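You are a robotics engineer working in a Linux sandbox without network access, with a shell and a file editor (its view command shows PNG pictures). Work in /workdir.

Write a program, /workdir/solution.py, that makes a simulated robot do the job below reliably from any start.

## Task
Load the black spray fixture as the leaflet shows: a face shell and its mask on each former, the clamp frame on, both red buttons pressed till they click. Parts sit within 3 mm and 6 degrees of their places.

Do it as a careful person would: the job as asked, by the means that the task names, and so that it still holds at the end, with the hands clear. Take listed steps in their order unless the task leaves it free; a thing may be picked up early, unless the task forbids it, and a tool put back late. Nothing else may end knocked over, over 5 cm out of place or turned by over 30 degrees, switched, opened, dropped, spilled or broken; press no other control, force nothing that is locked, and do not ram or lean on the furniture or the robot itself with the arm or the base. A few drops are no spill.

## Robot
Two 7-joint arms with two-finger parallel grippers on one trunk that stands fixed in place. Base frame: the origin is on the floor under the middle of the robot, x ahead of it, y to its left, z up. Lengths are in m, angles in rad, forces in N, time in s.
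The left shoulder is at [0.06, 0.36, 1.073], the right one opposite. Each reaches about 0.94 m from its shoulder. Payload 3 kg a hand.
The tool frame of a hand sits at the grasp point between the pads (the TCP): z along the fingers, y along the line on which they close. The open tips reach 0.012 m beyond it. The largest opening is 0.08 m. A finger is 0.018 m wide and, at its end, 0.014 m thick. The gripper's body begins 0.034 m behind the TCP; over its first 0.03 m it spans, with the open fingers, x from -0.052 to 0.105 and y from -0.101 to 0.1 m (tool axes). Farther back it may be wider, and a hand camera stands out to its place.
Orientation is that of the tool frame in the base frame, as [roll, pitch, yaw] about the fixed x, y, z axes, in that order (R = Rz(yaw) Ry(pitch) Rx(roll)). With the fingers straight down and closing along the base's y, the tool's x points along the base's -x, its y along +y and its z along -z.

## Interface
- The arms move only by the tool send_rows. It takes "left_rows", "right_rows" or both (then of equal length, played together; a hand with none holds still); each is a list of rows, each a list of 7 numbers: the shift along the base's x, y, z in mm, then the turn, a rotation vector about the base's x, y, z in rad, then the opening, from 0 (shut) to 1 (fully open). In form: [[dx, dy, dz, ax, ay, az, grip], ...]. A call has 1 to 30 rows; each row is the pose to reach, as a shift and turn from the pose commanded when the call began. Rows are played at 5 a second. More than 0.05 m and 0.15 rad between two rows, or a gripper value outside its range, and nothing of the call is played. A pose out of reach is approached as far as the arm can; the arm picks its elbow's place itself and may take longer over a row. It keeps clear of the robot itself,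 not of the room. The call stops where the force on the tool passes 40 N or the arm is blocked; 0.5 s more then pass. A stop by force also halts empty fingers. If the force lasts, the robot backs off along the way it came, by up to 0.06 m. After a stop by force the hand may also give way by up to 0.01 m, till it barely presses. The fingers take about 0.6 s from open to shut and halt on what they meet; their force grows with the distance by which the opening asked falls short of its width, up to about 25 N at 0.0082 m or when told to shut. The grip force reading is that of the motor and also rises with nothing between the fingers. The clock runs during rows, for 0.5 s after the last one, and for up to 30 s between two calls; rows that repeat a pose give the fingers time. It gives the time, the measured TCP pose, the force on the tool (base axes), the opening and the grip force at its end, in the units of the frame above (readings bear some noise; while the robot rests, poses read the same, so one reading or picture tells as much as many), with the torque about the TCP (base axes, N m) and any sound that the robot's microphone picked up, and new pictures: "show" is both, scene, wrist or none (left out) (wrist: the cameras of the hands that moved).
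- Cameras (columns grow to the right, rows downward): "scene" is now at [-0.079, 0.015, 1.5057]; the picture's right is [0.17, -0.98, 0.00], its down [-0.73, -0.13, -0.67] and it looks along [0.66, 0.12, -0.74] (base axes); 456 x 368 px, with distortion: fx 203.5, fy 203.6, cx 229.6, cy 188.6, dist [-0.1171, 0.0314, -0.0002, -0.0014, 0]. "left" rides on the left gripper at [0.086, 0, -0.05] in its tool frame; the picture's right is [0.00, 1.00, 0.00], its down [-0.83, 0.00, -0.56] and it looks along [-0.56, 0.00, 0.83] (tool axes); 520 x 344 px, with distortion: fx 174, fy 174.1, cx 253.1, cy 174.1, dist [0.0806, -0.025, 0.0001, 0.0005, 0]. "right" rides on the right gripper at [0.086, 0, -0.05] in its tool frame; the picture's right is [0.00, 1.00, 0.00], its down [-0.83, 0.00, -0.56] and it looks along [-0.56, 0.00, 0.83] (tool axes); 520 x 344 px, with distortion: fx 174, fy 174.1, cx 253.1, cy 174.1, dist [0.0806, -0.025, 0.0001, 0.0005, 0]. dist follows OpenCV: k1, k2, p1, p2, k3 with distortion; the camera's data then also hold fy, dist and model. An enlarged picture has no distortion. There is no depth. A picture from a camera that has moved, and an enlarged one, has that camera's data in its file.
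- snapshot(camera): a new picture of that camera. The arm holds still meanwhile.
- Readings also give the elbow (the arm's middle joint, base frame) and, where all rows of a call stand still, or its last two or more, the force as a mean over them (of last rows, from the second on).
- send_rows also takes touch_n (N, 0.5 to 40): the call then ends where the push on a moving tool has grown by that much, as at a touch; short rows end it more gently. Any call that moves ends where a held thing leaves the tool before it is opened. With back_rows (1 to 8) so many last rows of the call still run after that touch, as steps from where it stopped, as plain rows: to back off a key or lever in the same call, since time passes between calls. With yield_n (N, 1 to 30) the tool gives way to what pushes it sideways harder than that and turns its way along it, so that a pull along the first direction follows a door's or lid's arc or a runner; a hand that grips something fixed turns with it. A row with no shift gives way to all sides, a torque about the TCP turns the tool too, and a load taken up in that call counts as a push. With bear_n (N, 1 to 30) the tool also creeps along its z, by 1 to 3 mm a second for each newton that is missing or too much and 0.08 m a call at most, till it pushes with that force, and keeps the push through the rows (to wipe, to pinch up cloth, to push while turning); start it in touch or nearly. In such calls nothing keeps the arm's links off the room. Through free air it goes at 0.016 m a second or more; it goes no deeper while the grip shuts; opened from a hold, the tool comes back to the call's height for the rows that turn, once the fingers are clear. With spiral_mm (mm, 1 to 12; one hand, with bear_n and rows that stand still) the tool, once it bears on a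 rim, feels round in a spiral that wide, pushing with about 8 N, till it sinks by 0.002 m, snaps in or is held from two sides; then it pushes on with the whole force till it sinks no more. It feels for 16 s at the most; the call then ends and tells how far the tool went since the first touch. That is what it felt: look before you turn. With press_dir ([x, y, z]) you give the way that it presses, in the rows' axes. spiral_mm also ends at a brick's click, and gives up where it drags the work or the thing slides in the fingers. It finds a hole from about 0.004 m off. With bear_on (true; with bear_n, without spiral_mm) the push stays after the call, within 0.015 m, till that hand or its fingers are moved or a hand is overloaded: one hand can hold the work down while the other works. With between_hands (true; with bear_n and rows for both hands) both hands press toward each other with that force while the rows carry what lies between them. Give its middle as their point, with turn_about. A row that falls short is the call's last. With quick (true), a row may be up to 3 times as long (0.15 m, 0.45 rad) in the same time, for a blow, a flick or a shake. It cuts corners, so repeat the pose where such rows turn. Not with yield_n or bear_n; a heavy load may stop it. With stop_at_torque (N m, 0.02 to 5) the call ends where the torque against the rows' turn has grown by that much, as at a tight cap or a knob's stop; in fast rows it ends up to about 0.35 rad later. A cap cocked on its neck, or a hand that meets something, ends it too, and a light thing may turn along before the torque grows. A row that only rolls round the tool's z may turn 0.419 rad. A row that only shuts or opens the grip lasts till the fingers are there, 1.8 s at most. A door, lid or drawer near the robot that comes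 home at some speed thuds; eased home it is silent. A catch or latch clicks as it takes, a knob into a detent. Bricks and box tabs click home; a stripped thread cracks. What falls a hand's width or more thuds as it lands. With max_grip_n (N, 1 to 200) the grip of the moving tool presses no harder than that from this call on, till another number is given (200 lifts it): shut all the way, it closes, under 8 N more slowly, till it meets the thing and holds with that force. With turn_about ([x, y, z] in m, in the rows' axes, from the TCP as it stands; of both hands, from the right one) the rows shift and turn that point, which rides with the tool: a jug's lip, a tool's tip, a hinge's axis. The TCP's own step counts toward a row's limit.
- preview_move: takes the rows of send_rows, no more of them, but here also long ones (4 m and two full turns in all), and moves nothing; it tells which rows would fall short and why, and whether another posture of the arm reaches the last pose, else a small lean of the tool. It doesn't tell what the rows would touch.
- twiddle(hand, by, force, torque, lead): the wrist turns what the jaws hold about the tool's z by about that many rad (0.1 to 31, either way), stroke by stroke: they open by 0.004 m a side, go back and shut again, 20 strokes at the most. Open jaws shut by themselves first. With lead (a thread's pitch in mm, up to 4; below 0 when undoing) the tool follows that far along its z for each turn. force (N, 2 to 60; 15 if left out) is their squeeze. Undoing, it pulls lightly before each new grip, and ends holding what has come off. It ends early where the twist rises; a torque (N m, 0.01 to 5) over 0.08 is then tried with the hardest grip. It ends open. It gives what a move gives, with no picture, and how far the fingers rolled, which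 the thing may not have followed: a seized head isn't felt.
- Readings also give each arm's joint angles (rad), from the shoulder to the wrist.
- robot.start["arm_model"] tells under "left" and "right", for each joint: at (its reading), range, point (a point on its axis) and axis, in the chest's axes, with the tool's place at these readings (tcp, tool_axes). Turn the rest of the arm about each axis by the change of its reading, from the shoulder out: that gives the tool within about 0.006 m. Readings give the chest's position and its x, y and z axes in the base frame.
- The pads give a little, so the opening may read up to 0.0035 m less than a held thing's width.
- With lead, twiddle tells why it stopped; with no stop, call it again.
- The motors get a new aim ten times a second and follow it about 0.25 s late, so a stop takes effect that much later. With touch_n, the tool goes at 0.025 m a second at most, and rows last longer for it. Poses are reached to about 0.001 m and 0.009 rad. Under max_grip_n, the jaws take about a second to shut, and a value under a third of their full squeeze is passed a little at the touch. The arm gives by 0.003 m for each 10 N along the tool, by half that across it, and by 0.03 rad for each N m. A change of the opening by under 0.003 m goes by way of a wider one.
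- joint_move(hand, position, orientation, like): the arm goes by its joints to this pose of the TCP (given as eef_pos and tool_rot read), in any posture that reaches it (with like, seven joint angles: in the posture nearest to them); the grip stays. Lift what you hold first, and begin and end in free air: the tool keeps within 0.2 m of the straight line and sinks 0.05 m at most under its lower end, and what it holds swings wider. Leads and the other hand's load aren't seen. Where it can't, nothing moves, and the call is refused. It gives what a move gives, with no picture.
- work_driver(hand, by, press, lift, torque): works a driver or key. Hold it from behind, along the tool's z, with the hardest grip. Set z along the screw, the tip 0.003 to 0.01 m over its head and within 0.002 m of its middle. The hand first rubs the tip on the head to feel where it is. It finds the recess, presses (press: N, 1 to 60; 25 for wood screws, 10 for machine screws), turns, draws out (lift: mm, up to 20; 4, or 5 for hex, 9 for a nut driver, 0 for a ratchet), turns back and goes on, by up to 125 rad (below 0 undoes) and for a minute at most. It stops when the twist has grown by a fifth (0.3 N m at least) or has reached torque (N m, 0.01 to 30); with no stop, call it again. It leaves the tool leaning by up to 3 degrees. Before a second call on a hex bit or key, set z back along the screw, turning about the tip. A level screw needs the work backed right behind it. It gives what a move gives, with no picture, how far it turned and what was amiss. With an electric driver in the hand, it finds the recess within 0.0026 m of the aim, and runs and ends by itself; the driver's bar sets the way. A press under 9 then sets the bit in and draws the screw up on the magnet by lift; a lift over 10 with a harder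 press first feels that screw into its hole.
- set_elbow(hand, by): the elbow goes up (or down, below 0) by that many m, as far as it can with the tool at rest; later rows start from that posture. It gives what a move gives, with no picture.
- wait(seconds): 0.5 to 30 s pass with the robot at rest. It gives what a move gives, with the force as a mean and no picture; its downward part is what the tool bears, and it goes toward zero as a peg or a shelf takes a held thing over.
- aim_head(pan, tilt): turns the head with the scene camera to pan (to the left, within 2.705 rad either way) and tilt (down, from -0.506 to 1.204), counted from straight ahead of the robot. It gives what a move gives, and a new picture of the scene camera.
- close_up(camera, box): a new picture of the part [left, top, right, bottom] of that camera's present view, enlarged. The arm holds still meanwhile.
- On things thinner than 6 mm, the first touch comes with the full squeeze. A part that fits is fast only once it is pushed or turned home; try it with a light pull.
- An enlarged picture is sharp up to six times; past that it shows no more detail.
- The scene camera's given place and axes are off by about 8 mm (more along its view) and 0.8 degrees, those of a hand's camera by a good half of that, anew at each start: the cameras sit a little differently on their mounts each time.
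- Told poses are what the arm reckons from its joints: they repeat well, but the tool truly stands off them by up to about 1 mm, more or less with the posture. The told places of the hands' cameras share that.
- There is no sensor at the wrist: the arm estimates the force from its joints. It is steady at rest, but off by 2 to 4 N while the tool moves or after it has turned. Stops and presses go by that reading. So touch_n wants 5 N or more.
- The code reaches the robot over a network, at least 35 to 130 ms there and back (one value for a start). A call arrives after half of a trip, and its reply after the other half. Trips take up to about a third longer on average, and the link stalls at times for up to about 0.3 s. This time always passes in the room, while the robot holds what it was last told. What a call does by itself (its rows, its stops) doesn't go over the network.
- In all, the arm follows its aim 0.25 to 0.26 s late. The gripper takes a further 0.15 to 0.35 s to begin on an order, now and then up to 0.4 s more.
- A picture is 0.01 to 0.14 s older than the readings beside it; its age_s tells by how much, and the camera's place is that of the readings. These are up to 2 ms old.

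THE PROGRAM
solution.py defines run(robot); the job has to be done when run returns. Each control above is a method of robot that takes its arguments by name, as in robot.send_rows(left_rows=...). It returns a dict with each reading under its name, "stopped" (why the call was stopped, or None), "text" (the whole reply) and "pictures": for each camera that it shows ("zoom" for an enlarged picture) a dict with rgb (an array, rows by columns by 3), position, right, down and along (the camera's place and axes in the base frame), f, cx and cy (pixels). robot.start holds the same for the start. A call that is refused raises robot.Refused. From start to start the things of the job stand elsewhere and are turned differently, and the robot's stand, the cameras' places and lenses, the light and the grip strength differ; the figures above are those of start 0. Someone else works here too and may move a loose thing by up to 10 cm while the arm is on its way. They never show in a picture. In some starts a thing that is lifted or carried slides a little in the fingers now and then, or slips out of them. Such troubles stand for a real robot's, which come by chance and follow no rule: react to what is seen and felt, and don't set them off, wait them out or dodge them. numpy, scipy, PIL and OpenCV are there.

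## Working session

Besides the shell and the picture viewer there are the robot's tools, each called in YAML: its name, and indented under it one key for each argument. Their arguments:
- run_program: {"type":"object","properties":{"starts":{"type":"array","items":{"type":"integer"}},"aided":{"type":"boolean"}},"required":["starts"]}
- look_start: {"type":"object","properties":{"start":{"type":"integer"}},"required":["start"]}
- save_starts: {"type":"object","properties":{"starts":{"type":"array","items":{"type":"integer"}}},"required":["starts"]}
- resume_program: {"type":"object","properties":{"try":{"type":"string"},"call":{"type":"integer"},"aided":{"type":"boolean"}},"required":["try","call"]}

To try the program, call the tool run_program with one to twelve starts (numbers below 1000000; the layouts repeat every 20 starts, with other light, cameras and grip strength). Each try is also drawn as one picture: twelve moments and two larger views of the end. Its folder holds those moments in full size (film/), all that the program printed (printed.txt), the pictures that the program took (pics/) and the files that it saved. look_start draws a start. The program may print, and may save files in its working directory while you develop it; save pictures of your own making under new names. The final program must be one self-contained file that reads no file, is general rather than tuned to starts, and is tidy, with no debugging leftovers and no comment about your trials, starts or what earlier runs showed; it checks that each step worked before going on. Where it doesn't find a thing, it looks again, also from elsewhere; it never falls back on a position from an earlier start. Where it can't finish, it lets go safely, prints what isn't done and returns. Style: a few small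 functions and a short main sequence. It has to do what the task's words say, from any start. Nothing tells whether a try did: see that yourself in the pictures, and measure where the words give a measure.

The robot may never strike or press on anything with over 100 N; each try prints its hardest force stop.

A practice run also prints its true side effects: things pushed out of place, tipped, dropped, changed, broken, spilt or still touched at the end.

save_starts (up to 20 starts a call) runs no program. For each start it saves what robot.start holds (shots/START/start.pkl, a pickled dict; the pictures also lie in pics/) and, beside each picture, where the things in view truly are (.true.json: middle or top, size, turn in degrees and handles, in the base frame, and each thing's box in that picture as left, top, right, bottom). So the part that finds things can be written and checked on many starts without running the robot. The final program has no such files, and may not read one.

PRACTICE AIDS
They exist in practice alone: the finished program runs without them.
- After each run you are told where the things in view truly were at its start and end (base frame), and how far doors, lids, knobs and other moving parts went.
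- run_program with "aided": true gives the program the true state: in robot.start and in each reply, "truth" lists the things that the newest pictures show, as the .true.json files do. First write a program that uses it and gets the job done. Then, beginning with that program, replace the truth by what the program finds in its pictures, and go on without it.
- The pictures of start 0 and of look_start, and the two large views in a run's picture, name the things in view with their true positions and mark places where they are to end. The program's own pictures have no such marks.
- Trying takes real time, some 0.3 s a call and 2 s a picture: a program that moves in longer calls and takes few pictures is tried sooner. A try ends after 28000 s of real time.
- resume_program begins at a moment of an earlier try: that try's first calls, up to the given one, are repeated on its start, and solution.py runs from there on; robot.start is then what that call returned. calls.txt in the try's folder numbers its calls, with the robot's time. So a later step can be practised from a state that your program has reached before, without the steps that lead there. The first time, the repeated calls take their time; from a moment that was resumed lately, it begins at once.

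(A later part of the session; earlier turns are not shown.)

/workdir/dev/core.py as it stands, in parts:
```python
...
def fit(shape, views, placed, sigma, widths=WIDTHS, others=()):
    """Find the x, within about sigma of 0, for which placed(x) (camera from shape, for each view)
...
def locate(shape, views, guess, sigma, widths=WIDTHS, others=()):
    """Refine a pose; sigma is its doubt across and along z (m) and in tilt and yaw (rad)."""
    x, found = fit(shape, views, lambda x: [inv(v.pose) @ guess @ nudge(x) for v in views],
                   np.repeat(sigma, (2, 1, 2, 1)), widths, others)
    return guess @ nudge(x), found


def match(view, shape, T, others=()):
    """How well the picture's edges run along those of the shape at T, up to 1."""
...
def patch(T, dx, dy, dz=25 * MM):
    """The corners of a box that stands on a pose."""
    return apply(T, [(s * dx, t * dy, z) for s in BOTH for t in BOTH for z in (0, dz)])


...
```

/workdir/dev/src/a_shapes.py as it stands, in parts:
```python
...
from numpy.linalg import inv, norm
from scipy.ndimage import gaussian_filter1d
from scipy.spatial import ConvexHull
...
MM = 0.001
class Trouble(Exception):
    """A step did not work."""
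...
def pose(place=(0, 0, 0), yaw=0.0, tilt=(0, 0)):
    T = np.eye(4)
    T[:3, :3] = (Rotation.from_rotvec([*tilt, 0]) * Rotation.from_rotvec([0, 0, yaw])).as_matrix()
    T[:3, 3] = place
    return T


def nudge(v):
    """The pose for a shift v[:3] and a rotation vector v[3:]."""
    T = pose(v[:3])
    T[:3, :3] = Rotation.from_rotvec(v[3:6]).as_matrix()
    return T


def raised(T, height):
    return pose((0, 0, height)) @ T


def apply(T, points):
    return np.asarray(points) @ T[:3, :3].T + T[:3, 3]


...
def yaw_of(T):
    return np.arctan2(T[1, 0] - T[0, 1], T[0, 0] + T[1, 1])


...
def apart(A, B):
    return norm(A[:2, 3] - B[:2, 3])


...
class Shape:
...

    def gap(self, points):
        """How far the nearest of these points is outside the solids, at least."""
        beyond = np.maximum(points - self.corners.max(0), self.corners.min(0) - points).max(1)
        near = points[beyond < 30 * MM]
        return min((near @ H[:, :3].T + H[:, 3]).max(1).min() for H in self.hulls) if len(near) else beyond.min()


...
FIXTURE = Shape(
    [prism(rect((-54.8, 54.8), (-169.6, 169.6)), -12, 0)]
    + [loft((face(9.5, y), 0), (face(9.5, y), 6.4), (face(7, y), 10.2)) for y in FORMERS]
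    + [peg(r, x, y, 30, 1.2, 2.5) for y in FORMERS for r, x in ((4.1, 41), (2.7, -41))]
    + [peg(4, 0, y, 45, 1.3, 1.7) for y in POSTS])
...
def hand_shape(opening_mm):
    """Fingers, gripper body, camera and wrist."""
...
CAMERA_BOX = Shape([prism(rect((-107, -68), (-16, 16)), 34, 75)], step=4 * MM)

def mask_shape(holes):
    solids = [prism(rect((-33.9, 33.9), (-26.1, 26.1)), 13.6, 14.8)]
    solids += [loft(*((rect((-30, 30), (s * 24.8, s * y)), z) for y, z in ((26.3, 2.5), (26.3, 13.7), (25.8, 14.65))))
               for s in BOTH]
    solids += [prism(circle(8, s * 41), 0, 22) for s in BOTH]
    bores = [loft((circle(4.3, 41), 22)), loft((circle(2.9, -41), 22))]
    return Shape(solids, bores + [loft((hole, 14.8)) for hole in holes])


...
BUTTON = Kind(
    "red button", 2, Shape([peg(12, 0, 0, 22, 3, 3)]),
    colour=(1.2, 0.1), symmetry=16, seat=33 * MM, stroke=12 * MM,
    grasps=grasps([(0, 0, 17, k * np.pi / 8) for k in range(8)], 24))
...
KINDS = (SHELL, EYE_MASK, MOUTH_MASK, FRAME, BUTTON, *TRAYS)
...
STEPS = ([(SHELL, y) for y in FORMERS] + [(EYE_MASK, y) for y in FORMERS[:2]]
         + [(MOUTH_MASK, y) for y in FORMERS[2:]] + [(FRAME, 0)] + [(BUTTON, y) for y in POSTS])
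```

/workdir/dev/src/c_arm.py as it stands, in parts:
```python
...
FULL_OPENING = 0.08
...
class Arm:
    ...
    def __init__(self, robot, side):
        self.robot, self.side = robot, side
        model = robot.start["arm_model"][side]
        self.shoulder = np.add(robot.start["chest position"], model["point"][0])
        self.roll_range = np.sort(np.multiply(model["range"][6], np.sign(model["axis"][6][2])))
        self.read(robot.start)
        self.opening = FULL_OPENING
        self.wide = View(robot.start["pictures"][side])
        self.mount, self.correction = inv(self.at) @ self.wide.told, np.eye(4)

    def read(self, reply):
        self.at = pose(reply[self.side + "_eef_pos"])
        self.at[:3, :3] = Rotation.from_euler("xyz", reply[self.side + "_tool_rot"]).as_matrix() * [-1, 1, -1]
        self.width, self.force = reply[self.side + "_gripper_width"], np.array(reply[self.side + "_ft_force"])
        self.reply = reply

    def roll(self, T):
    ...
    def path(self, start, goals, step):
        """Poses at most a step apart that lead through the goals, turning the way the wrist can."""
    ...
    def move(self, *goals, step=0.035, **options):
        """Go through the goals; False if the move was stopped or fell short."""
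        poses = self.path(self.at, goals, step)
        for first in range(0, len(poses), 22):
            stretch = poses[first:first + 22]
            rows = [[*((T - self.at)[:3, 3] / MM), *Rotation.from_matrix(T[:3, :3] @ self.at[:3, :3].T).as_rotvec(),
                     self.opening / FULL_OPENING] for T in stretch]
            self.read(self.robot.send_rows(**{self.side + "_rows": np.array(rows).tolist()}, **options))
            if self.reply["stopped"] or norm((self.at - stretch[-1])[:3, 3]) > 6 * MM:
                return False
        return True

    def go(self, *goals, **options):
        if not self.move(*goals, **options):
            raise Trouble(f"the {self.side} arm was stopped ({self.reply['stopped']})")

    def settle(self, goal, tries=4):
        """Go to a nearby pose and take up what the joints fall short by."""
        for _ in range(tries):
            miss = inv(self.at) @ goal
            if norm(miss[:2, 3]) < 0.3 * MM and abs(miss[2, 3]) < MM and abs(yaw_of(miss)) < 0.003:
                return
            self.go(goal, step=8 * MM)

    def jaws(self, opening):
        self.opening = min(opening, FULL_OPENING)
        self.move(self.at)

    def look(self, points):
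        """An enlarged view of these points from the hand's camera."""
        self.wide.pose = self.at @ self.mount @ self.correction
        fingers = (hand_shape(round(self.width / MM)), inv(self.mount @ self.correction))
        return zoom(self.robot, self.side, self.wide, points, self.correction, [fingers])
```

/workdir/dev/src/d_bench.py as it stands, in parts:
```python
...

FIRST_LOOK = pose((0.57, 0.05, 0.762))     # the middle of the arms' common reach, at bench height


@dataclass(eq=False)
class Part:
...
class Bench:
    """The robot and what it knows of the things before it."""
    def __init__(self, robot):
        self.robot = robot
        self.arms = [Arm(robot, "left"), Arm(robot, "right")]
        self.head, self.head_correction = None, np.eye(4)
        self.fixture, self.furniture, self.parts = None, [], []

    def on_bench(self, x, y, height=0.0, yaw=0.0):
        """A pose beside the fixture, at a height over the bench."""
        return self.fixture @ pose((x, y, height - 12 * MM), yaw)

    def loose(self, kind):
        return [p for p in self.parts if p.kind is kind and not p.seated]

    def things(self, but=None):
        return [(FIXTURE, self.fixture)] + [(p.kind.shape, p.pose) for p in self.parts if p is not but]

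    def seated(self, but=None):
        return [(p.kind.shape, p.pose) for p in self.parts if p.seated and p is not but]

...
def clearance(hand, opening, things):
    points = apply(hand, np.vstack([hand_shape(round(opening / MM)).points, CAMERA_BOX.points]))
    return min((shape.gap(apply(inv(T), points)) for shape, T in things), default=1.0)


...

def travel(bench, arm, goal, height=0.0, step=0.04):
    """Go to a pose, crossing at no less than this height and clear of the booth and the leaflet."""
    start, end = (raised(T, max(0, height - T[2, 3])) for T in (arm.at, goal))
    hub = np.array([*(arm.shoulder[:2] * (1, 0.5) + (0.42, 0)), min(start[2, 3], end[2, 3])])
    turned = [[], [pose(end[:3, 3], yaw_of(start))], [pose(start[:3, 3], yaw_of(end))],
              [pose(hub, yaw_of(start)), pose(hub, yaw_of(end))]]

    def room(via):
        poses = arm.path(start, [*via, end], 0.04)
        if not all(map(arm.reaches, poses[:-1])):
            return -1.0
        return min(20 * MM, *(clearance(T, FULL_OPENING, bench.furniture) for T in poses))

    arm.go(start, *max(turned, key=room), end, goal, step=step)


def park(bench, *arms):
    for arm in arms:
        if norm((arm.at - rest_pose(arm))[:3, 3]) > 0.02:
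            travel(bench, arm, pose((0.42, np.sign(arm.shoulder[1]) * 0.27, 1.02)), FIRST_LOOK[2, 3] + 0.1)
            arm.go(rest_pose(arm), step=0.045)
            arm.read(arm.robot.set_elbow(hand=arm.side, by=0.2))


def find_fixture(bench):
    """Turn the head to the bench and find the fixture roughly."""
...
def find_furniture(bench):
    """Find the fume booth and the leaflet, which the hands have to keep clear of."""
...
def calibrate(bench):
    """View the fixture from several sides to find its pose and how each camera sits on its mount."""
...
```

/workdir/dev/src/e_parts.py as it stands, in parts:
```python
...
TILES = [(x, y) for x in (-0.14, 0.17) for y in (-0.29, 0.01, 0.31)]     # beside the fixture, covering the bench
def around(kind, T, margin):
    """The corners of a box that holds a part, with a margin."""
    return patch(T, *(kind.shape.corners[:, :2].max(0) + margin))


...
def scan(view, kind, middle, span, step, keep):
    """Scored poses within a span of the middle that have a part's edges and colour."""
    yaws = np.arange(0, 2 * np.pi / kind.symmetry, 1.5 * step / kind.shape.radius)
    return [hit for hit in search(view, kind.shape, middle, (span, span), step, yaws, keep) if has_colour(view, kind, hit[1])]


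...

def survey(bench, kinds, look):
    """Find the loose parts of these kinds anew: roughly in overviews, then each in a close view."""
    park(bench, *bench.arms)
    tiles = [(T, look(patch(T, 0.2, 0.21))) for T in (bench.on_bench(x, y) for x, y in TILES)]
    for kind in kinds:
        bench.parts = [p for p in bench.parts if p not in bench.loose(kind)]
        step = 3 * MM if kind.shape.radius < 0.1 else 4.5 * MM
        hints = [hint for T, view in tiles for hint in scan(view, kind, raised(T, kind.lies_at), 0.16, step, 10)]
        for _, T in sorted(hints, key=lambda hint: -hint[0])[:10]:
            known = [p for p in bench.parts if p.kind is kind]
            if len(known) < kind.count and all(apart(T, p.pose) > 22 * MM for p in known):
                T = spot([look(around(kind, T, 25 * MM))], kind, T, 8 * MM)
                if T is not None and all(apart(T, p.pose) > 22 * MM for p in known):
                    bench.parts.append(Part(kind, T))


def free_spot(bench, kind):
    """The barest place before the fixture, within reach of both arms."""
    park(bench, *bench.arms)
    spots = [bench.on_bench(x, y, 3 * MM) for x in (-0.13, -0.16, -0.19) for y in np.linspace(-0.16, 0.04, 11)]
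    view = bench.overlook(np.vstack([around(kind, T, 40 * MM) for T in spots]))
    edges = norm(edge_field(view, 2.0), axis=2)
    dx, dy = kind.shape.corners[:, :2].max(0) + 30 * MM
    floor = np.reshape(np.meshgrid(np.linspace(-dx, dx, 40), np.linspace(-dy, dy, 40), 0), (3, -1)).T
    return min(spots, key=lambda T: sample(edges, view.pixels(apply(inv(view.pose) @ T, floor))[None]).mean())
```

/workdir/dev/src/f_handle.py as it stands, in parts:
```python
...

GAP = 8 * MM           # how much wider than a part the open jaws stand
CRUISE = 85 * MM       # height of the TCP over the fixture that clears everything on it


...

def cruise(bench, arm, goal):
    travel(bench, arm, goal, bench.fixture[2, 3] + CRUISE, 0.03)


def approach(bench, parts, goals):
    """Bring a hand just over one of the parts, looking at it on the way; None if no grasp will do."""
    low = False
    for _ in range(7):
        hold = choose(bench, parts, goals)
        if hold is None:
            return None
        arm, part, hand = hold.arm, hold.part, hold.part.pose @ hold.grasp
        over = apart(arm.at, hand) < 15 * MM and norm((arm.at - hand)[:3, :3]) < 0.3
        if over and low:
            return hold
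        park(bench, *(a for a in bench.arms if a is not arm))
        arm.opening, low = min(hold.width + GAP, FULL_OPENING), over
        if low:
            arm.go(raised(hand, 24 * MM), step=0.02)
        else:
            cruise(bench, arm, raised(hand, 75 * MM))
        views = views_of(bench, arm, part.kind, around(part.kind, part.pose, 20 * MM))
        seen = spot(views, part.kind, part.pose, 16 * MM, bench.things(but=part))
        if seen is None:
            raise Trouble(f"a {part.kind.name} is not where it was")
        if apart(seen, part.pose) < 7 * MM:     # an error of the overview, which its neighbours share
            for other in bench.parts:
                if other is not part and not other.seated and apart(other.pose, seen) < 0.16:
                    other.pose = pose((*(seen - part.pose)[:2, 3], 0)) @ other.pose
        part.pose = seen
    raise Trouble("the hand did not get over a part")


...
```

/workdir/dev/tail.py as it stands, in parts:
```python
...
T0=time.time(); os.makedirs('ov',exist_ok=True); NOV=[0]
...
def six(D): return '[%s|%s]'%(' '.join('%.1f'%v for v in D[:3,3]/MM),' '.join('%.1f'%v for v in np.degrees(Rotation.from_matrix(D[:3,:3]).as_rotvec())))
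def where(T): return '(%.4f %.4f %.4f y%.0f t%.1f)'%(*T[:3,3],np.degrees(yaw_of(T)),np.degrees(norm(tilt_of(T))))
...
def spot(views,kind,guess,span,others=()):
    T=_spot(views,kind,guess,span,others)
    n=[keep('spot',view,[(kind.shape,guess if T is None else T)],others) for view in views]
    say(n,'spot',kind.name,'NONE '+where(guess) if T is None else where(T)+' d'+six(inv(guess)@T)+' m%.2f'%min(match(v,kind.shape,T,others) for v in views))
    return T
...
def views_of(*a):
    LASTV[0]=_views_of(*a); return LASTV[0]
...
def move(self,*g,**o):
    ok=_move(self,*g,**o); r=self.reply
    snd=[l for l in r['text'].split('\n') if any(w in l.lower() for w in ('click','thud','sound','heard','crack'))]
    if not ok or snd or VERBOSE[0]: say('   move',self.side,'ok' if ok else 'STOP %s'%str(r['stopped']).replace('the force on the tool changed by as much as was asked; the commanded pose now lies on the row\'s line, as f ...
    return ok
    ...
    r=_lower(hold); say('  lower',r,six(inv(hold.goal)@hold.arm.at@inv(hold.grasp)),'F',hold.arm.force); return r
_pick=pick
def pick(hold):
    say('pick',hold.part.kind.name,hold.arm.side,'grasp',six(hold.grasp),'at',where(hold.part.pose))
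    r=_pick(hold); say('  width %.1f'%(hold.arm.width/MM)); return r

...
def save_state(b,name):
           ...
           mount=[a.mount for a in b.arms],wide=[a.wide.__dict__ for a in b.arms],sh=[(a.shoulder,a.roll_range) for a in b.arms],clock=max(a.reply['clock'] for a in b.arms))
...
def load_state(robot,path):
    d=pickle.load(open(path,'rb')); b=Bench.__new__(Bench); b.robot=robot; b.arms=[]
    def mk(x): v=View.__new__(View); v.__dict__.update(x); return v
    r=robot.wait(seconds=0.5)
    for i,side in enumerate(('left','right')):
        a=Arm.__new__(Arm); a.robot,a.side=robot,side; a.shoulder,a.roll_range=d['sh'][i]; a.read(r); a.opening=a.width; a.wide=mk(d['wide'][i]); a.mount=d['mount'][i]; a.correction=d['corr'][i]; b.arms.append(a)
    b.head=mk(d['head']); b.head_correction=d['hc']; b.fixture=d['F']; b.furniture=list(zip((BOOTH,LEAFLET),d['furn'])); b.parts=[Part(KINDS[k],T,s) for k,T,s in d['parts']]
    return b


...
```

View /workdir/dev/a.png

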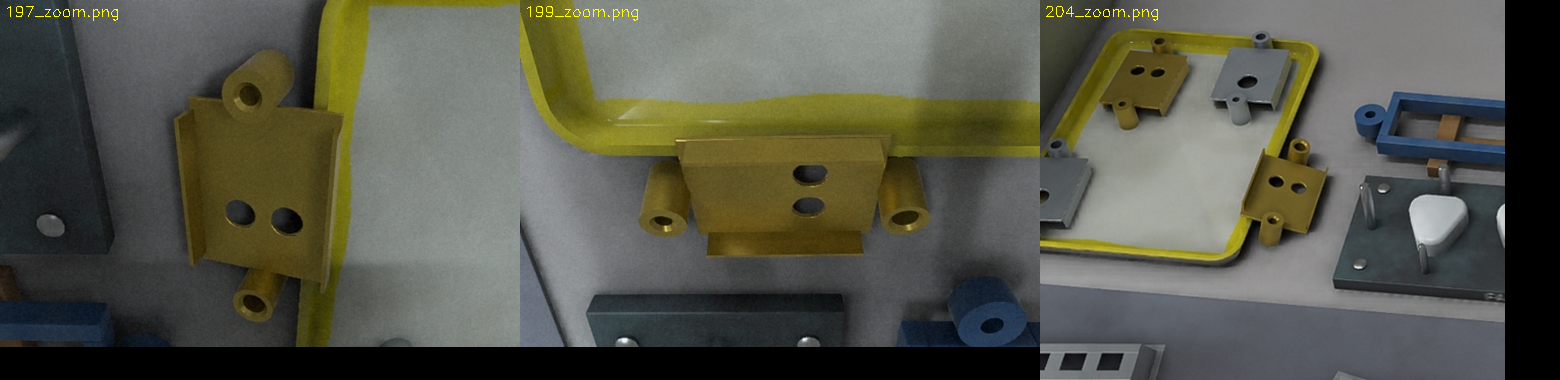

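```bash
cd /workdir/dev; python3 - <<'E'
s=open('src/a_shapes.py').read()
s=s.replace("seat=33 * MM, stroke=12 * MM","seat=34.5 * MM, stroke=10.5 * MM")
s=s.replace('''def raised(T, height):
    return pose((0, 0, height)) @ T
''','''def raised(T, height):
    return pose((0, 0, height)) @ T


def backed(T, distance):
    return T @ pose((0, 0, distance))
''')
s=s.replace("from scipy.ndimage import gaussian_filter1d","from scipy.ndimage import gaussian_filter1d, maximum_filter")
open('src/a_shapes.py','w').write(s)

s=open('src/c_arm.py').read()
s=s.replace("stretch[-1])[:3, 3]) > 6 * MM","leg[-1])[:3, 3]) > 10 * MM").replace("stretch = poses","leg = poses").replace("for T in stretch]","for T in leg]")
old=s[s.index("    def settle("):s.index("    def jaws(")]
s=s.replace(old,'''    def settle(self, goal, radius):
        """Go to a nearby pose, taking up what the joints fall short by at this radius round the hand."""
        for _ in range(5):
            self.go(goal, step=8 * MM)
            miss = inv(self.at) @ goal
            if norm(miss[:2, 3]) + abs(yaw_of(miss)) * radius < 0.9 * MM:
                return

''')
s=s.replace("        self.opening = FULL_OPENING\n","")
s=s.replace("        self.read(robot.start)\n","        self.opening, self.clicks = FULL_OPENING, 0\n        self.read(robot.start)\n")
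s=s.replace("        self.reply = reply\n","        self.reply, self.clicks = reply, self.clicks + (\"click\" in reply[\"text\"])\n")
open('src/c_arm.py','w').write(s)

s=open('src/d_bench.py').read()
s=s.replace('''def travel(bench, arm, goal, height=0.0, step=0.04):
    """Go to a pose, crossing at no less than this height and clear of the booth and the leaflet."""''','''def route(bench, arm, goal, height=0.0):
    """The stops on a way to a pose that crosses at no less than this height, clear of booth and leaflet."""''')
s=s.replace('''    arm.go(start, *max(turned, key=room), end, goal, step=step)
''','''    return start, *max(turned, key=room), end, goal


def travel(bench, arm, goal):
    """Take the empty hand to a pose, over everything on the bench."""
    arm.go(*route(bench, arm, goal, CRUISE))
''')
s=s.replace(", 1.02)), FIRST_LOOK[2, 3] + 0.1)",", 1.02)))")
s=s.replace("at bench height\n","at bench height\nCRUISE = FIRST_LOOK[2, 3] + 0.085          # a height of the TCP that clears the loaded fixture\n")
s=s.replace('''    def loose(self''','''    def places(self, kind, y):
        """The poses in which a part is seated at this y."""
        return [self.fixture @ pose((0, y * MM, kind.seat), 2 * np.pi * k / kind.symmetry) for k in range(kind.symmetry)]

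    def sits(self, part, y):
        corners = part.kind.shape.corners
        return any(norm(apply(T, corners) - apply(part.pose, corners), axis=1).max() < 3.5 * MM
                   for T in self.places(part.kind, y))

    def loose(self''')
open('src/d_bench.py','w').write(s)

s=open('src/e_parts.py').read()
old=s[s.index("def survey("):s.index("def free_spot")]
s=s.replace(old,'''def survey(bench, look):
    """Find the loose parts anew: at their last places or roughly in overviews, then each in a close view."""
    park(bench, *bench.arms)
    tiles = [(T, look(patch(T, 0.2, 0.21))) for T in (bench.on_bench(x, y) for x, y in TILES)]

    def hints(kind, last):
        yield from last
        step = 3 * MM if kind.shape.radius < 0.1 else 4.5 * MM
        hits = [hit for T, view in tiles for hit in scan(view, kind, raised(T, kind.lies_at), 0.16, step, 10)]
        yield from (T for _, T in sorted(hits, key=lambda hit: -hit[0])[:10])

    def is_new(kind, T):
        return T is not None and all(apart(T, p.pose) > 22 * MM for p in bench.parts if p.kind is kind)

    for kind in KINDS:
        last = bench.loose(kind)
        bench.parts = [p for p in bench.parts if p not in last]
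        guesses = hints(kind, [p.pose for p in last])
        while bench.lacks(kind) and (T := next(guesses, None)) is not None:
            if is_new(kind, T) and is_new(kind, T := spot([look(around(kind, T, 25 * MM))], kind, T, 8 * MM)):
                bench.parts.append(Part(kind, T))


''')
open('src/e_parts.py','w').write(s)
s=open('src/d_bench.py').read()
s=s.replace('''    def things(self''','''    def lacks(self, kind):
        return sum(p.kind is kind for p in self.parts) < kind.count

    def things(self''')
s=s.replace("self.fixture, self.furniture, self.parts = None, [], []","self.fixture, self.furniture, self.parts = None, [], []\n        self.hold = None")
open('src/d_bench.py','w').write(s)

s=open('src/f_handle.py').read()
s=s.replace("CRUISE = 85 * MM       # height of the TCP over the fixture that clears everything on it\n","").replace("GAP = 8 * MM           #","GAP = 8 * MM     #")
old=s[s.index("def cruise("):s.index("def approach(")]
s=s.replace(old,"")
s=s.replace("cruise(bench, arm, raised(hand, 75 * MM))","travel(bench, arm, backed(hand, 75 * MM))").replace("arm.go(raised(hand, 24 * MM), step=0.02)","arm.go(backed(hand, 24 * MM), step=0.02)")
s=s[:s.index("def pick(")]+'''def grip(bench, hold):
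    """Lower the hand round the part and shut it."""
    arm, hand = hold.arm, hold.part.pose @ hold.grasp
    arm.go(backed(hand, 20 * MM), step=8 * MM)
    if not arm.move(hand, step=2.5 * MM, touch_n=6):
        if (inv(hand) @ arm.at)[2, 3] > 8 * MM:
            raise Trouble(f"a finger met something beside the {hold.part.kind.name}")
        arm.go(backed(arm.at, MM))
    arm.jaws(0)
    if abs(arm.width - hold.width) > 5 * MM:
        raise Trouble(f"the grip missed the {hold.part.kind.name}")
    hold.grasp, bench.hold = backed(hold.grasp, (inv(hand) @ arm.at)[2, 3]), hold


def carry(bench, hold, goal):
    """Take the held part to a pose, no higher on the way than the things under it demand."""
    arm, cell, origin = hold.arm, 4 * MM, bench.fixture[:2, 3] - 1.0
    heights = np.full((500, 500), bench.on_bench(0, 0, 19 * MM)[2, 3])     # over mat and paint masks too

    def cells(points):
        return tuple(((points[:, :2] - origin) / cell).astype(int).T)

    for shape, T in bench.things(but=hold.part):
        np.maximum.at(heights, cells(apply(T, shape.points)), apply(T, shape.points)[:, 2])
    heights = maximum_filter(heights, 7)
    outline = hold.part.kind.shape.points
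    load = np.vstack([apply(inv(hold.grasp), np.vstack([outline, outline * (0.5, 0.5, 1)])), hand_points(arm.width)])
    hands = [arm.at, *arm.path(arm.at, route(bench, arm, goal @ hold.grasp), 15 * MM)]
    lows = [T[2, 3] + (heights[cells(apply(T, load))] - apply(T, load)[:, 2]).max() + 5 * MM for T in hands]
    arm.go(*(raised(T, z - T[2, 3]) for T, z in zip(hands, maximum_filter(lows, 3))), goal @ hold.grasp, step=16 * MM)


def measure(bench, hold):
    """See how the held part lies to the fixture and correct the grasp to suit; gives the largest change."""
    arm, part, kind = hold.arm, hold.part, hold.part.kind
    guess = arm.at @ inv(hold.grasp)
    views = views_of(bench, arm, kind, np.vstack([around(kind, guess, 8 * MM), patch(hold.goal, 0.05, 0.045)]))
    for view in views:
        others = bench.seated() + [(kind.shape, guess)]
        seen, found = locate(FIXTURE, [view], bench.fixture, (1.5 * MM, MM, 0.003, 0.004), others=others)
        if found < 0.4:
            raise Trouble("the fixture is not in view")
        view.pose = bench.fixture @ inv(seen) @ view.pose
    play = (3 * MM, 1.5 * MM, 2 * MM, 0.006, 0.05, 0.02)      # what the pads leave free, in the hand's frame
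    x, _ = fit(kind.shape, views, lambda x: [inv(v.pose) @ arm.at @ nudge(x) @ inv(hold.grasp) for v in views], play)
    hold.grasp = hold.grasp @ inv(nudge(x))
    part.pose = arm.at @ inv(hold.grasp)
    if match(views[0], kind.shape, part.pose) < 0.5:
        raise Trouble(f"the {kind.name} is not in the hand as it was gripped")
    return kind.shape.moved(guess, part.pose)


def lower(hold):
    """Push the lined-up part down to its seat; tells whether it got there."""
    arm, stroke = hold.arm, hold.part.kind.stroke
    home = hold.goal @ hold.grasp
    if arm.move(raised(home, stroke - 5 * MM), step=1.2 * MM, touch_n=8):
        arm.move(raised(home, -1.5 * MM), step=2.5 * MM, touch_n=12)
    return (arm.at - home)[2, 3] < 2 * MM


def release(bench, hold):
    hold.part.pose, bench.hold = hold.arm.at @ inv(hold.grasp), None
    hold.arm.jaws(hold.width + GAP)
    hold.arm.go(backed(hold.arm.at, 35 * MM), step=8 * MM)


def seat(bench, hold):
    """Carry the held part over its place, line it up and put it on."""
    arm, kind = hold.arm, hold.part.kind
    hover = raised(hold.goal, kind.stroke + 7 * MM)
    carry(bench, hold, hover)
    for _ in range(6):
        if measure(bench, hold) < 2.5 * MM:
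            arm.settle(raised(hover, -4.5 * MM) @ hold.grasp, kind.shape.radius)
            if lower(hold):
                return release(bench, hold)
        arm.go(raised(arm.at, (hover @ hold.grasp - arm.at)[2, 3]), hover @ hold.grasp, step=4 * MM)
    raise Trouble(f"the {kind.name} did not go on")


def set_down(bench, hold):
    """Put the held part down at its goal on the bench."""
    carry(bench, hold, raised(hold.goal, 16 * MM))
    hold.arm.move(raised(hold.goal, -6 * MM) @ hold.grasp, step=2 * MM, touch_n=6)
    release(bench, hold)


def press(bench, arm, button):
    """Push a button down with the shut fingertips, harder and harder, till it clicks."""
    top = pose(apply(button.pose, (0, 0, 34 * MM)), yaw_of(arm.at))
    arm.jaws(0)
    arm.settle(raised(top, 4 * MM), 0)
    clicks = arm.clicks
    arm.move(raised(top, -4 * MM), step=1.5 * MM)
    while arm.clicks == clicks and arm.force[2] < 33 and (top - arm.at)[2, 3] < 5 * MM:
        if not arm.move(raised(arm.at, -2 * MM), step=MM):
            break
    arm.go(raised(top, 40 * MM), step=0.01)
    if arm.clicks == clicks:
        raise Trouble("a button did not click")
'''
open('src/f_handle.py','w').write(s)
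s=open('src/a_shapes.py').read()
s=s.replace('''    def gap(self''','''    def moved(self, A, B):
        """The longest way that a corner goes from pose A to pose B."""
        return norm(apply(A, self.corners) - apply(B, self.corners), axis=1).max()

    def gap(self''')
s=s.replace('''def mask_shape(''','''def hand_points(opening):
    return np.vstack([hand_shape(round(opening / MM)).points, CAMERA_BOX.points])


def mask_shape(''')
open('src/a_shapes.py','w').write(s)
s=open('src/d_bench.py').read()
s=s.replace("np.vstack([hand_shape(round(opening / MM)).points, CAMERA_BOX.points]))","hand_points(opening))")
s=s.replace('''        corners = part.kind.shape.corners
        return any(norm(apply(T, corners) - apply(part.pose, corners), axis=1).max() < 3.5 * MM
                   for T in self.places(part.kind, y))
''','''        return any(part.kind.shape.moved(T, part.pose) < 3.5 * MM for T in self.places(part.kind, y))
''')
open('src/d_bench.py','w').write(s)
E
cat > src/g_job.py <<'E'


# ---------------------------------------------------------------- the job

def relay(bench, parts):
    """Put a part down in the open, from where it can be taken to its place."""
    place = free_spot(bench, parts[0].kind)
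    hold = approach(bench, parts, [place]) or approach(bench, parts, [place @ pose(yaw=a) for a in np.arange(-2, 2.1, 0.5)])
    if hold is None:
        raise Trouble(f"no hand can take the {parts[0].kind.name}")
    grip(bench, hold)
    set_down(bench, hold)
    return [hold.part]


def load(bench, kind, y):
    """Put a part of this kind on its place, and see that it sits."""
    parts = [p for p in bench.loose(kind) if FIXTURE.gap(apply(inv(bench.fixture) @ p.pose, kind.shape.corners)) < 2 * MM]
    parts = parts or bench.loose(kind)
    if not parts:
        raise Trouble(f"no {kind.name} was found")
    hold = approach(bench, parts, bench.places(kind, y)) or approach(bench, relay(bench, parts), bench.places(kind, y))
    if hold is None:
        raise Trouble(f"no hand can take the {kind.name} to its place")
    grip(bench, hold)
    seat(bench, hold)
    arm, part = hold.arm, hold.part
    seen = spot(views_of(bench, arm, kind, around(kind, hold.goal, 10 * MM)), kind, hold.goal, 4 * MM, bench.things(but=part))
    if seen is None or not bench.sits(Part(kind, seen), y):
        raise Trouble(f"the {kind.name} does not sit right")
    if kind is BUTTON:
        press(bench, arm, part)
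    part.pose, part.seated = hold.goal, True


def let_go(bench):
    """Put down what is held, and take the hands away."""
    hold = bench.hold
    if hold and hold.arm.width < 3 * MM:
        bench.parts.remove(hold.part)
    elif hold:
        hold.goal = bench.on_bench(-0.13, -0.08, 3 * MM)
        set_down(bench, hold)
    bench.hold = None
    for arm in bench.arms:
        if arm.at[2, 3] < CRUISE:
            arm.jaws(max(arm.opening, arm.width + GAP))
    park(bench, *bench.arms)


def run(robot):
    bench, steps = Bench(robot), list(STEPS)
    park(bench, *bench.arms)
    find_fixture(bench)
    calibrate(bench)
    find_furniture(bench)
    for _ in range(6):
        try:
            survey(bench, bench.overlook)
            while steps:
                load(bench, *steps[0])
                steps.pop(0)
            break
        except Trouble as trouble:
            print("Trouble:", trouble)
            let_go(bench)
    park(bench, *bench.arms)
    print("Not done:", [kind.name for kind, _ in steps]) if steps else print("Done.")
E
python3 - <<'E'
s=open('/workdir/dev/t_dbg.py').read()
a=s.index("_pick=pick"); b=s.index("SH={v:k")
s=s[:a]+'''_grip=grip
def grip(bench,hold):
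    say('grip',hold.part.kind.name,hold.arm.side,'grasp',six(hold.grasp),'at',where(hold.part.pose))
    r=_grip(bench,hold); say('  width %.1f'%(hold.arm.width/MM),'clock',hold.arm.reply['clock']); return r
_press=press
def press(*a):
    VERBOSE[0]=1
    try: return _press(*a)
    finally: VERBOSE[0]=0
_load=load; NL=[0]
def load(b,kind,y):
    NL[0]+=1; save_state(b,NL[0]); say('LOAD',NL[0],kind.name,y,'clock',max(a.reply['clock'] for a in b.arms)); return _load(b,kind,y)
_let_go=let_go
def let_go(b):
    save_state(b,'t%d'%NL[0]); say('LETGO clock',max(a.reply['clock'] for a in b.arms),[where(a.at) for a in b.arms]); return _let_go(b)
'''+s[b:]
s=s.replace("a.read(r); a.opening","a.clicks=0; a.read(r); a.opening").replace("b.arms=[]","b.arms=[]; b.hold=None")
open('/workdir/dev/t_dbg.py','w').write(s)
E
cat > quiet.py <<'E'


import builtins
_log=open('log.txt','w')
def say(*a): builtins.print('%4.0f'%(time.time()-T0),*a,flush=True,file=_log)
def print(*a): say(*a); builtins.print(*[str(x)[:130] for x in a])
E
cat t_dbg.py quiet.py > tail.py; ./build.sh tail.py
```

```text
(no output)
```

run_program:
  starts: [0,2,4,6,8,9]

```text
start 0: the program ran to its end; ended at 425 s after 332 calls; force stops 0; side effects: none; picture: runs/015_start0/film.png
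truly, at the start (base frame, m): white face shell middle [0.49, -0.154, 0.762], turned -82.0 degrees; brass eye mask middle [0.687, 0.346, 0.765], turned -100.0 degrees; white face shell middle [0.486, -0.221, 0.762], turned -109.0 degrees; brass eye mask middle [0.822, 0.443, 0.765], turned -94.0 degrees; white face shell middle [0.572, -0.159, 0.762], turned -102.0 degrees; steel mouth mask middle [0.69, 0.497, 0.763], turned 110.0 degrees; white face shell middle [0.592, -0.225, 0.762], turned 1.0 degrees; steel mouth mask middle [0.819, 0.359, 0.765], turned -90.0 degrees; blue clamp frame middle [0.711, 0.114, 0.769], turned -105.0 degrees; red clamp button middle [0.759, -0.191, 0.761], turned 125.0 degrees; red clamp button middle [0.721, -0.098, 0.761], turned -111.0 degrees; wooden rest middle [0.711, 0.114, 0.756], turned -105.0 degrees; tray of face shells middle [0.53, -0.19, 0.757], turned -94.0 degrees; steel paint mask with 9 windows middle [0.4, 0.2, 0.76], turned -104.0 degrees; tray of face masks middle [0.761, 0.403, 0.757], turned -92.0 degrees; masking leaflet middle [0.944, 0.053, 0.883], turned -86.0 degrees
truly, at the end (base frame, m): white face shell middle [0.589, 0.134, 0.77], turned -90.0 degrees; brass eye mask middle [0.59, 0.134, 0.777], turned -90.0 degrees; white face shell middle [0.59, 0.202, 0.77], turned -90.0 degrees; brass eye mask middle [0.59, 0.202, 0.777], turned -90.0 degrees; white face shell middle [0.589, -0.002, 0.77], turned -90.0 degrees; steel mouth mask middle [0.69, 0.497, 0.763], turned 110.0 degrees; white face shell middle [0.589, 0.066, 0.77], turned -90.0 degrees; steel mouth mask middle [0.819, 0.359, 0.765], turned -90.0 degrees; blue clamp frame middle [0.711, 0.114, 0.769], turned -105.0 degrees; red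 clamp button middle [0.759, -0.191, 0.761], turned 125.0 degrees; red clamp button middle [0.721, -0.098, 0.761], turned -111.0 degrees; green start button of the right fume booth middle [0.508, 0.604, 0.898], slid to -0.0 (shut 0.0, open 0.004); steel paint mask with 15 windows middle [0.41, 0.45, 0.761], turned -84.0 degrees; small red tray middle [0.368, 0.71, 0.764], turned -86.0 degrees
truly, parts that move: red stop button of the right fume booth slides from 0 (shut) to 4 (open) mm: -0 at the start, -0 to -0 on the way, -0 at the end; green start button of the right fume booth slides from 0 (shut) to 4 (open) mm: -0 at the start, -0 to -0 on the way, -0 at the end; fan speed knob of the right fume booth turns from 0 (shut) to 120 (open) degrees: 0 at the start, 0 to 0 on the way, 0 at the end
Trouble: the hand did not get over a part
Trouble: the hand did not get over a part
Trouble: the hand did not get over a part
Trouble: the hand did not get over a part
Trouble: the hand did not get over a part
Trouble: the hand did not get over a part
Not done: ['steel mouth mask', 'steel mouth mask', 'clamp frame', 'red button', 'red button']

start 2: the program ran to its end; ended at 194 s after 202 calls; force stops 0; side effects: none; picture: runs/015_start2/film.png
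truly, at the start (base frame, m): white face shell middle [0.45, -0.156, 0.762], turned 39.0 degrees; brass eye mask middle [0.508, 0.35, 0.762], turned -159.0 degrees; white face shell middle [0.477, -0.228, 0.762], turned -95.0 degrees; brass eye mask middle [0.688, 0.475, 0.765], turned -87.0 degrees; white face shell middle [0.546, -0.147, 0.762], turned -88.0 degrees; steel mouth mask middle [0.57, 0.465, 0.765], turned -88.0 degrees; white face shell middle [0.558, -0.215, 0.762], turned -60.0 degrees; steel mouth mask middle [0.695, 0.391, 0.765], turned -83.0 degrees; blue clamp frame middle [0.679, 0.132, 0.769], turned -82.0 degrees; red clamp button middle [0.737, -0.068, 0.761], turned -44.0 degrees; red clamp button middle [0.759, -0.195, 0.761], turned 167.0 degrees; wooden rest middle [0.679, 0.132, 0.756], turned -82.0 degrees; tray of face shells middle [0.512, -0.188, 0.757], turned -80.0 degrees; masking leaflet middle [0.883, 0.066, 0.883], turned -90.0 degrees; steel paint mask with 9 windows middle [0.35, 0.2, 0.76], turned -104.0 degrees
truly, at the end (base frame, m): white face shell middle [0.45, -0.156, 0.762], turned 39.0 degrees; brass eye mask middle [0.508, 0.35, 0.762], turned -159.0 degrees; white face shell middle [0.539, 0.202, 0.77], turned -91.0 degrees; brass eye mask middle [0.688, 0.475, 0.765], turned -87.0 degrees; white face shell middle [0.539, 0.066, 0.77], turned -90.0 degrees; steel mouth mask middle [0.57, 0.465, 0.765], turned -88.0 degrees; white face shell middle [0.539, 0.134, 0.77], turned -90.0 degrees; steel mouth mask middle [0.695, 0.391, 0.765], turned -83.0 degrees; blue clamp frame middle [0.679, 0.132, 0.769], turned -82.0 degrees; red clamp button middle [0.737, -0.068, 0.761], turned -44.0 degrees; red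 clamp button middle [0.759, -0.195, 0.761], turned 167.0 degrees; green start button of the right fume booth middle [0.458, 0.604, 0.898], slid to -0.0 (shut 0.0, open 0.004); fan speed knob of the right fume booth middle [0.455, 0.598, 0.82], turned to 0.0 degrees (shut 0.0, open 120.0); steel paint mask with 15 windows middle [0.36, 0.45, 0.761], turned -84.0 degrees; small red tray middle [0.318, 0.71, 0.764], turned -86.0 degrees
truly, parts that move: red stop button of the right fume booth slides from 0 (shut) to 4 (open) mm: -0 at the start, -0 to -0 on the way, -0 at the end; green start button of the right fume booth slides from 0 (shut) to 4 (open) mm: -0 at the start, -0 to -0 on the way, -0 at the end; fan speed knob of the right fume booth turns from 0 (shut) to 120 (open) degrees: 0 at the start, 0 to 0 on the way, 0 at the end
Trouble: no hand can take the face shell
Trouble: no hand can take the face shell
Trouble: no hand can take the face shell
Trouble: no hand can take the face shell
Trouble: no hand can take the face shell
Trouble: no hand can take the face shell
Not done: ['face shell', 'brass eye mask', 'brass eye mask', 'steel mouth mask', 'steel mouth mask', 'clamp frame', 'red button', 'red butto

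start 4: the program ran to its end; ended at 565 s after 433 calls; force stops 0; side effects: none; picture: runs/015_start4/film.png
truly, at the start (base frame, m): white face shell middle [0.509, -0.161, 0.762], turned -78.0 degrees; brass eye mask middle [0.613, 0.398, 0.765], turned -87.0 degrees; white face shell middle [0.509, -0.229, 0.762], turned -105.0 degrees; brass eye mask middle [0.732, 0.481, 0.765], turned -92.0 degrees; white face shell middle [0.591, -0.161, 0.762], turned -98.0 degrees; steel mouth mask middle [0.597, 0.515, 0.765], turned -86.0 degrees; white face shell middle [0.591, -0.229, 0.762], turned -70.0 degrees; steel mouth mask middle [0.747, 0.393, 0.765], turned -88.0 degrees; blue clamp frame middle [0.697, 0.125, 0.769], turned -91.0 degrees; red clamp button middle [0.696, -0.231, 0.761], turned 137.0 degrees; red clamp button middle [0.692, -0.077, 0.761], turned -128.0 degrees; steel paint mask with 9 windows middle [0.4, 0.2, 0.76], turned -104.0 degrees; wooden rest middle [0.697, 0.125, 0.756], turned -91.0 degrees; tray of face shells middle [0.551, -0.195, 0.757], turned -90.0 degrees; steel paint mask with 15 windows middle [0.41, 0.45, 0.761], turned -84.0 degrees; tray of face masks middle [0.673, 0.439, 0.757], turned -90.0 degrees
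truly, at the end (base frame, m): white face shell middle [0.589, 0.134, 0.77], turned -90.0 degrees; brass eye mask middle [0.59, 0.202, 0.777], turned -90.0 degrees; white face shell middle [0.589, 0.066, 0.77], turned -90.0 degrees; brass eye mask middle [0.59, 0.134, 0.777], turned -90.0 degrees; white face shell middle [0.589, -0.002, 0.77], turned -90.0 degrees; steel mouth mask middle [0.59, -0.002, 0.777], turned -90.0 degrees; white face shell middle [0.589, 0.202, 0.77], turned -91.0 degrees; steel mouth mask middle [0.59, 0.066, 0.777], turned -90.0 degrees; blue clamp frame middle [0.59, 0.1, 0.788], turned 90.0 degrees; red clamp button middle [0.696, -0.231, 0.761], turned 137.0 degrees; red clamp button middle [0.59, 0.252, 0.808], turned -5.0 degrees; red stop button of the right fume booth middle [0.508, 0.598, 0.985], slid to -0.0 (shut 0.0, open 0.004); green start button of the right fume booth middle [0.508, 0.604, 0.898], slid to -0.0 (shut 0.0, open 0.004); steel paint mask with 15 windows middle [0.41, 0.45, 0.761], turned -84.0 degrees; fan speed knob of the right fume booth middle [0.505, 0.598, 0.82], turned to 0.0 degrees (shut 0.0, open 120.0); small red tray middle [0.368, 0.71, 0.764], turned -86.0 degrees
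truly, parts that move: red stop button of the right fume booth slides from 0 (shut) to 4 (open) mm: -0 at the start, -0 to -0 on the way, -0 at the end; green start button of the right fume booth slides from 0 (shut) to 4 (open) mm: -0 at the start, -0 to -0 on the way, -0 at the end; fan speed knob of the right fume booth turns from 0 (shut) to 120 (open) degrees: 0 at the start, 0 to 0 on the way, 0 at the end
Trouble: a face shell is not where it was
Trouble: the left arm was stopped (None)
Trouble: the left arm was stopped (None)
Trouble: the left arm was stopped (None)
Trouble: the left arm was stopped (None)
Trouble: the left arm was stopped (None)
Not done: ['red button', 'red button']

start 6: the program ran to its end; ended at 506 s after 354 calls; force stops 0; side effects: none; picture: runs/015_start6/film.png
truly, at the start (base frame, m): white face shell middle [0.505, -0.156, 0.762], turned -74.0 degrees; brass eye mask middle [0.597, 0.383, 0.765], turned -92.0 degrees; white face shell middle [0.509, -0.223, 0.762], turned -101.0 degrees; brass eye mask middle [0.721, 0.456, 0.765], turned -97.0 degrees; white face shell middle [0.586, -0.15, 0.762], turned -94.0 degrees; steel mouth mask middle [0.604, 0.466, 0.765], turned -98.0 degrees; white face shell middle [0.616, -0.227, 0.762], turned 104.0 degrees; steel mouth mask middle [0.714, 0.373, 0.765], turned -93.0 degrees; blue clamp frame middle [0.695, 0.1, 0.769], turned -90.0 degrees; red clamp button middle [0.71, -0.12, 0.761], turned 109.0 degrees; red clamp button middle [0.804, -0.179, 0.761], turned 179.0 degrees; tray of face shells middle [0.549, -0.187, 0.757], turned -86.0 degrees; wooden rest middle [0.695, 0.1, 0.756], turned -90.0 degrees; steel paint mask with 9 windows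 middle [0.4, 0.2, 0.76], turned -104.0 degrees; tray of face masks middle [0.659, 0.419, 0.757], turned -95.0 degrees; red stop button of the right fume booth middle [0.508, 0.598, 0.985], slid to -0.0 (shut 0.0, open 0.004)
truly, at the end (base frame, m): white face shell middle [0.59, 0.202, 0.77], turned -90.0 degrees; brass eye mask middle [0.59, 0.202, 0.777], turned -90.0 degrees; white face shell middle [0.59, 0.134, 0.77], turned -90.0 degrees; brass eye mask middle [0.59, 0.134, 0.777], turned -90.0 degrees; white face shell middle [0.589, 0.066, 0.77], turned -90.0 degrees; steel mouth mask middle [0.59, 0.066, 0.777], turned -90.0 degrees; white face shell middle [0.589, -0.002, 0.77], turned -91.0 degrees; steel mouth mask middle [0.59, -0.002, 0.777], turned -90.0 degrees; blue clamp frame middle [0.695, 0.1, 0.769], turned -90.0 degrees; red clamp button middle [0.71, -0.12, 0.761], turned 109.0 degrees; red clamp button middle [0.804, -0.179, 0.761], turned 179.0 degrees; red stop button of the right fume booth middle [0.508, 0.598, 0.985], slid to -0.0 (shut 0.0, open 0.004); green start button of the right fume booth middle [0.508, 0.604, 0.898], slid to -0.0 (shut 0.0, open 0.004); fan speed knob of the right fume booth middle [0.505, 0.598, 0.82], turned to 0.0 degrees (shut 0.0, open 120.0); steel paint mask with 15 windows middle [0.41, 0.45, 0.761], turned -84.0 degrees; small red tray middle [0.368, 0.71, 0.764], turned -86.0 degrees
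truly, parts that move: red stop button of the right fume booth slides from 0 (shut) to 4 (open) mm: -0 at the start, -0 to -0 on the way, -0 at the end; green start button of the right fume booth slides from 0 (shut) to 4 (open) mm: -0 at the start, -0 to -0 on the way, -0 at the end; fan speed knob of the right fume booth turns from 0 (shut) to 120 (open) degrees: 0 at the start, 0 to 0 on the way, 0 at the end
Trouble: a face shell is not where it was
Trouble: the steel mouth mask did not go on
Trouble: a clamp frame is not where it was
Trouble: a clamp frame is not where it was
Trouble: a clamp frame is not where it was
Trouble: a clamp frame is not where it was
Not done: ['clamp frame', 'red button', 'red button']

start 8: the program ran to its end; ended at 386 s after 292 calls; force stops 0; side effects: none; picture: runs/015_start8/film.png
truly, at the start (base frame, m): white face shell middle [0.535, -0.157, 0.762], turned -82.0 degrees; brass eye mask middle [0.688, 0.364, 0.765], turned -75.0 degrees; white face shell middle [0.53, -0.224, 0.762], turned -109.0 degrees; brass eye mask middle [0.785, 0.472, 0.765], turned -80.0 degrees; white face shell middle [0.617, -0.163, 0.762], turned -102.0 degrees; steel mouth mask middle [0.641, 0.494, 0.763], turned -95.0 degrees; white face shell middle [0.612, -0.231, 0.762], turned -74.0 degrees; steel mouth mask middle [0.803, 0.39, 0.765], turned -76.0 degrees; blue clamp frame middle [0.726, 0.079, 0.769], turned -100.0 degrees; red clamp button middle [0.726, -0.252, 0.761], turned -138.0 degrees; red clamp button middle [0.405, -0.195, 0.761], turned -41.0 degrees; steel paint mask with 9 windows middle [0.4, 0.2, 0.76], turned -104.0 degrees; tray of face shells middle [0.575, -0.194, 0.757], turned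 -94.0 degrees; wooden rest middle [0.726, 0.079, 0.756], turned -100.0 degrees
truly, at the end (base frame, m): white face shell middle [0.589, 0.066, 0.77], turned -89.0 degrees; brass eye mask middle [0.59, 0.202, 0.777], turned -90.0 degrees; white face shell middle [0.589, 0.134, 0.77], turned -90.0 degrees; brass eye mask middle [0.59, 0.134, 0.777], turned -90.0 degrees; white face shell middle [0.589, -0.002, 0.77], turned -90.0 degrees; steel mouth mask middle [0.641, 0.494, 0.763], turned -95.0 degrees; white face shell middle [0.589, 0.202, 0.77], turned -91.0 degrees; steel mouth mask middle [0.59, 0.066, 0.777], turned -90.0 degrees; blue clamp frame middle [0.726, 0.079, 0.769], turned -100.0 degrees; red clamp button middle [0.726, -0.252, 0.761], turned -138.0 degrees; red clamp button middle [0.405, -0.195, 0.761], turned -41.0 degrees; green start button of the right fume booth middle [0.508, 0.604, 0.898], slid to -0.0 (shut 0.0, open 0.004); fan speed knob of the right fume booth middle [0.505, 0.598, 0.82], turned to 0.0 degrees (shut 0.0, open 120.0); steel paint mask with 15 windows middle [0.41, 0.45, 0.761], turned -84.0 degrees; small red tray middle [0.368, 0.71, 0.764], turned -86.0 degrees
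truly, parts that move: red stop button of the right fume booth slides from 0 (shut) to 4 (open) mm: -0 at the start, -0 to -0 on the way, -0 at the end; green start button of the right fume booth slides from 0 (shut) to 4 (open) mm: -0 at the start, -0 to -0 on the way, -0 at the end; fan speed knob of the right fume booth turns from 0 (shut) to 120 (open) degrees: 0 at the start, 0 to 0 on the way, 0 at the end
Trouble: the grip missed the face shell
Trouble: a face shell is not where it was
Trouble: no hand can take the steel mouth mask
Trouble: no hand can take the steel mouth mask
Trouble: no hand can take the steel mouth mask
Trouble: no hand can take the steel mouth mask
Not done: ['steel mouth mask', 'clamp frame', 'red button', 'red button']

start 9: the program ran to its end; ended at 620 s after 441 calls; force stops 0; side effects: none; picture: runs/015_start9/film.png
truly, at the start (base frame, m): white face shell middle [0.481, -0.157, 0.762], turned 0.0 degrees; brass eye mask middle [0.575, 0.4, 0.765], turned -93.0 degrees; white face shell middle [0.471, -0.226, 0.762], turned -102.0 degrees; brass eye mask middle [0.702, 0.471, 0.765], turned -98.0 degrees; white face shell middle [0.549, -0.154, 0.762], turned -95.0 degrees; steel mouth mask middle [0.584, 0.484, 0.765], turned -99.0 degrees; white face shell middle [0.553, -0.223, 0.762], turned -67.0 degrees; steel mouth mask middle [0.693, 0.388, 0.765], turned -94.0 degrees; blue clamp frame middle [0.665, 0.144, 0.769], turned -100.0 degrees; red clamp button middle [0.644, -0.129, 0.761], turned 11.0 degrees; red clamp button middle [0.367, -0.233, 0.761], turned 47.0 degrees; tray of face shells middle [0.511, -0.19, 0.757], turned -87.0 degrees; wooden rest middle [0.665, 0.144, 0.756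], turned -100.0 degrees; masking leaflet middle [0.895, 0.072, 0.883], turned -99.0 degrees; tray of face masks middle [0.639, 0.436, 0.757], turned -96.0 degrees; steel paint mask with 9 windows middle [0.35, 0.2, 0.76], turned -104.0 degrees
truly, at the end (base frame, m): white face shell middle [0.54, 0.202, 0.77], turned -90.0 degrees; brass eye mask middle [0.54, 0.202, 0.777], turned -90.0 degrees; white face shell middle [0.539, 0.066, 0.77], turned -91.0 degrees; brass eye mask middle [0.54, 0.134, 0.777], turned -90.0 degrees; white face shell middle [0.539, -0.002, 0.77], turned -90.0 degrees; steel mouth mask middle [0.54, -0.002, 0.777], turned -90.0 degrees; white face shell middle [0.539, 0.134, 0.77], turned -90.0 degrees; steel mouth mask middle [0.54, 0.066, 0.777], turned -90.0 degrees; blue clamp frame middle [0.54, 0.1, 0.788], turned 90.0 degrees; red clamp button middle [0.644, -0.129, 0.761], turned 11.0 degrees; red clamp button middle [0.54, 0.252, 0.806], turned 62.0 degrees; red stop button of the right fume booth middle [0.458, 0.598, 0.985], slid to -0.0 (shut 0.0, open 0.004); green start button of the right fume booth middle [0.458, 0.604, 0.898], slid to -0.0 (shut 0.0, open 0.004); fan speed knob of the right fume booth middle [0.455, 0.598, 0.82], turned to 0.0 degrees (shut 0.0, open 120.0); steel paint mask with 15 windows middle [0.36, 0.45, 0.761], turned -84.0 degrees; small red tray middle [0.318, 0.71, 0.764], turned -86.0 degrees
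truly, parts that move: red stop button of the right fume booth slides from 0 (shut) to 4 (open) mm: -0 at the start, -0 to -0 on the way, -0 at the end; green start button of the right fume booth slides from 0 (shut) to 4 (open) mm: -0 at the start, -0 to -0 on the way, -0 at the end; fan speed knob of the right fume booth turns from 0 (shut) to 120 (open) degrees: 0 at the start, 0 to 0 on the way, 0 at the end
Trouble: the left arm was stopped (None)
Trouble: the left arm was stopped (None)
Trouble: the left arm was stopped (None)
Trouble: the left arm was stopped (None)
Trouble: the left arm was stopped (None)
Trouble: the left arm was stopped (None)
Not done: ['red button', 'red button']
```

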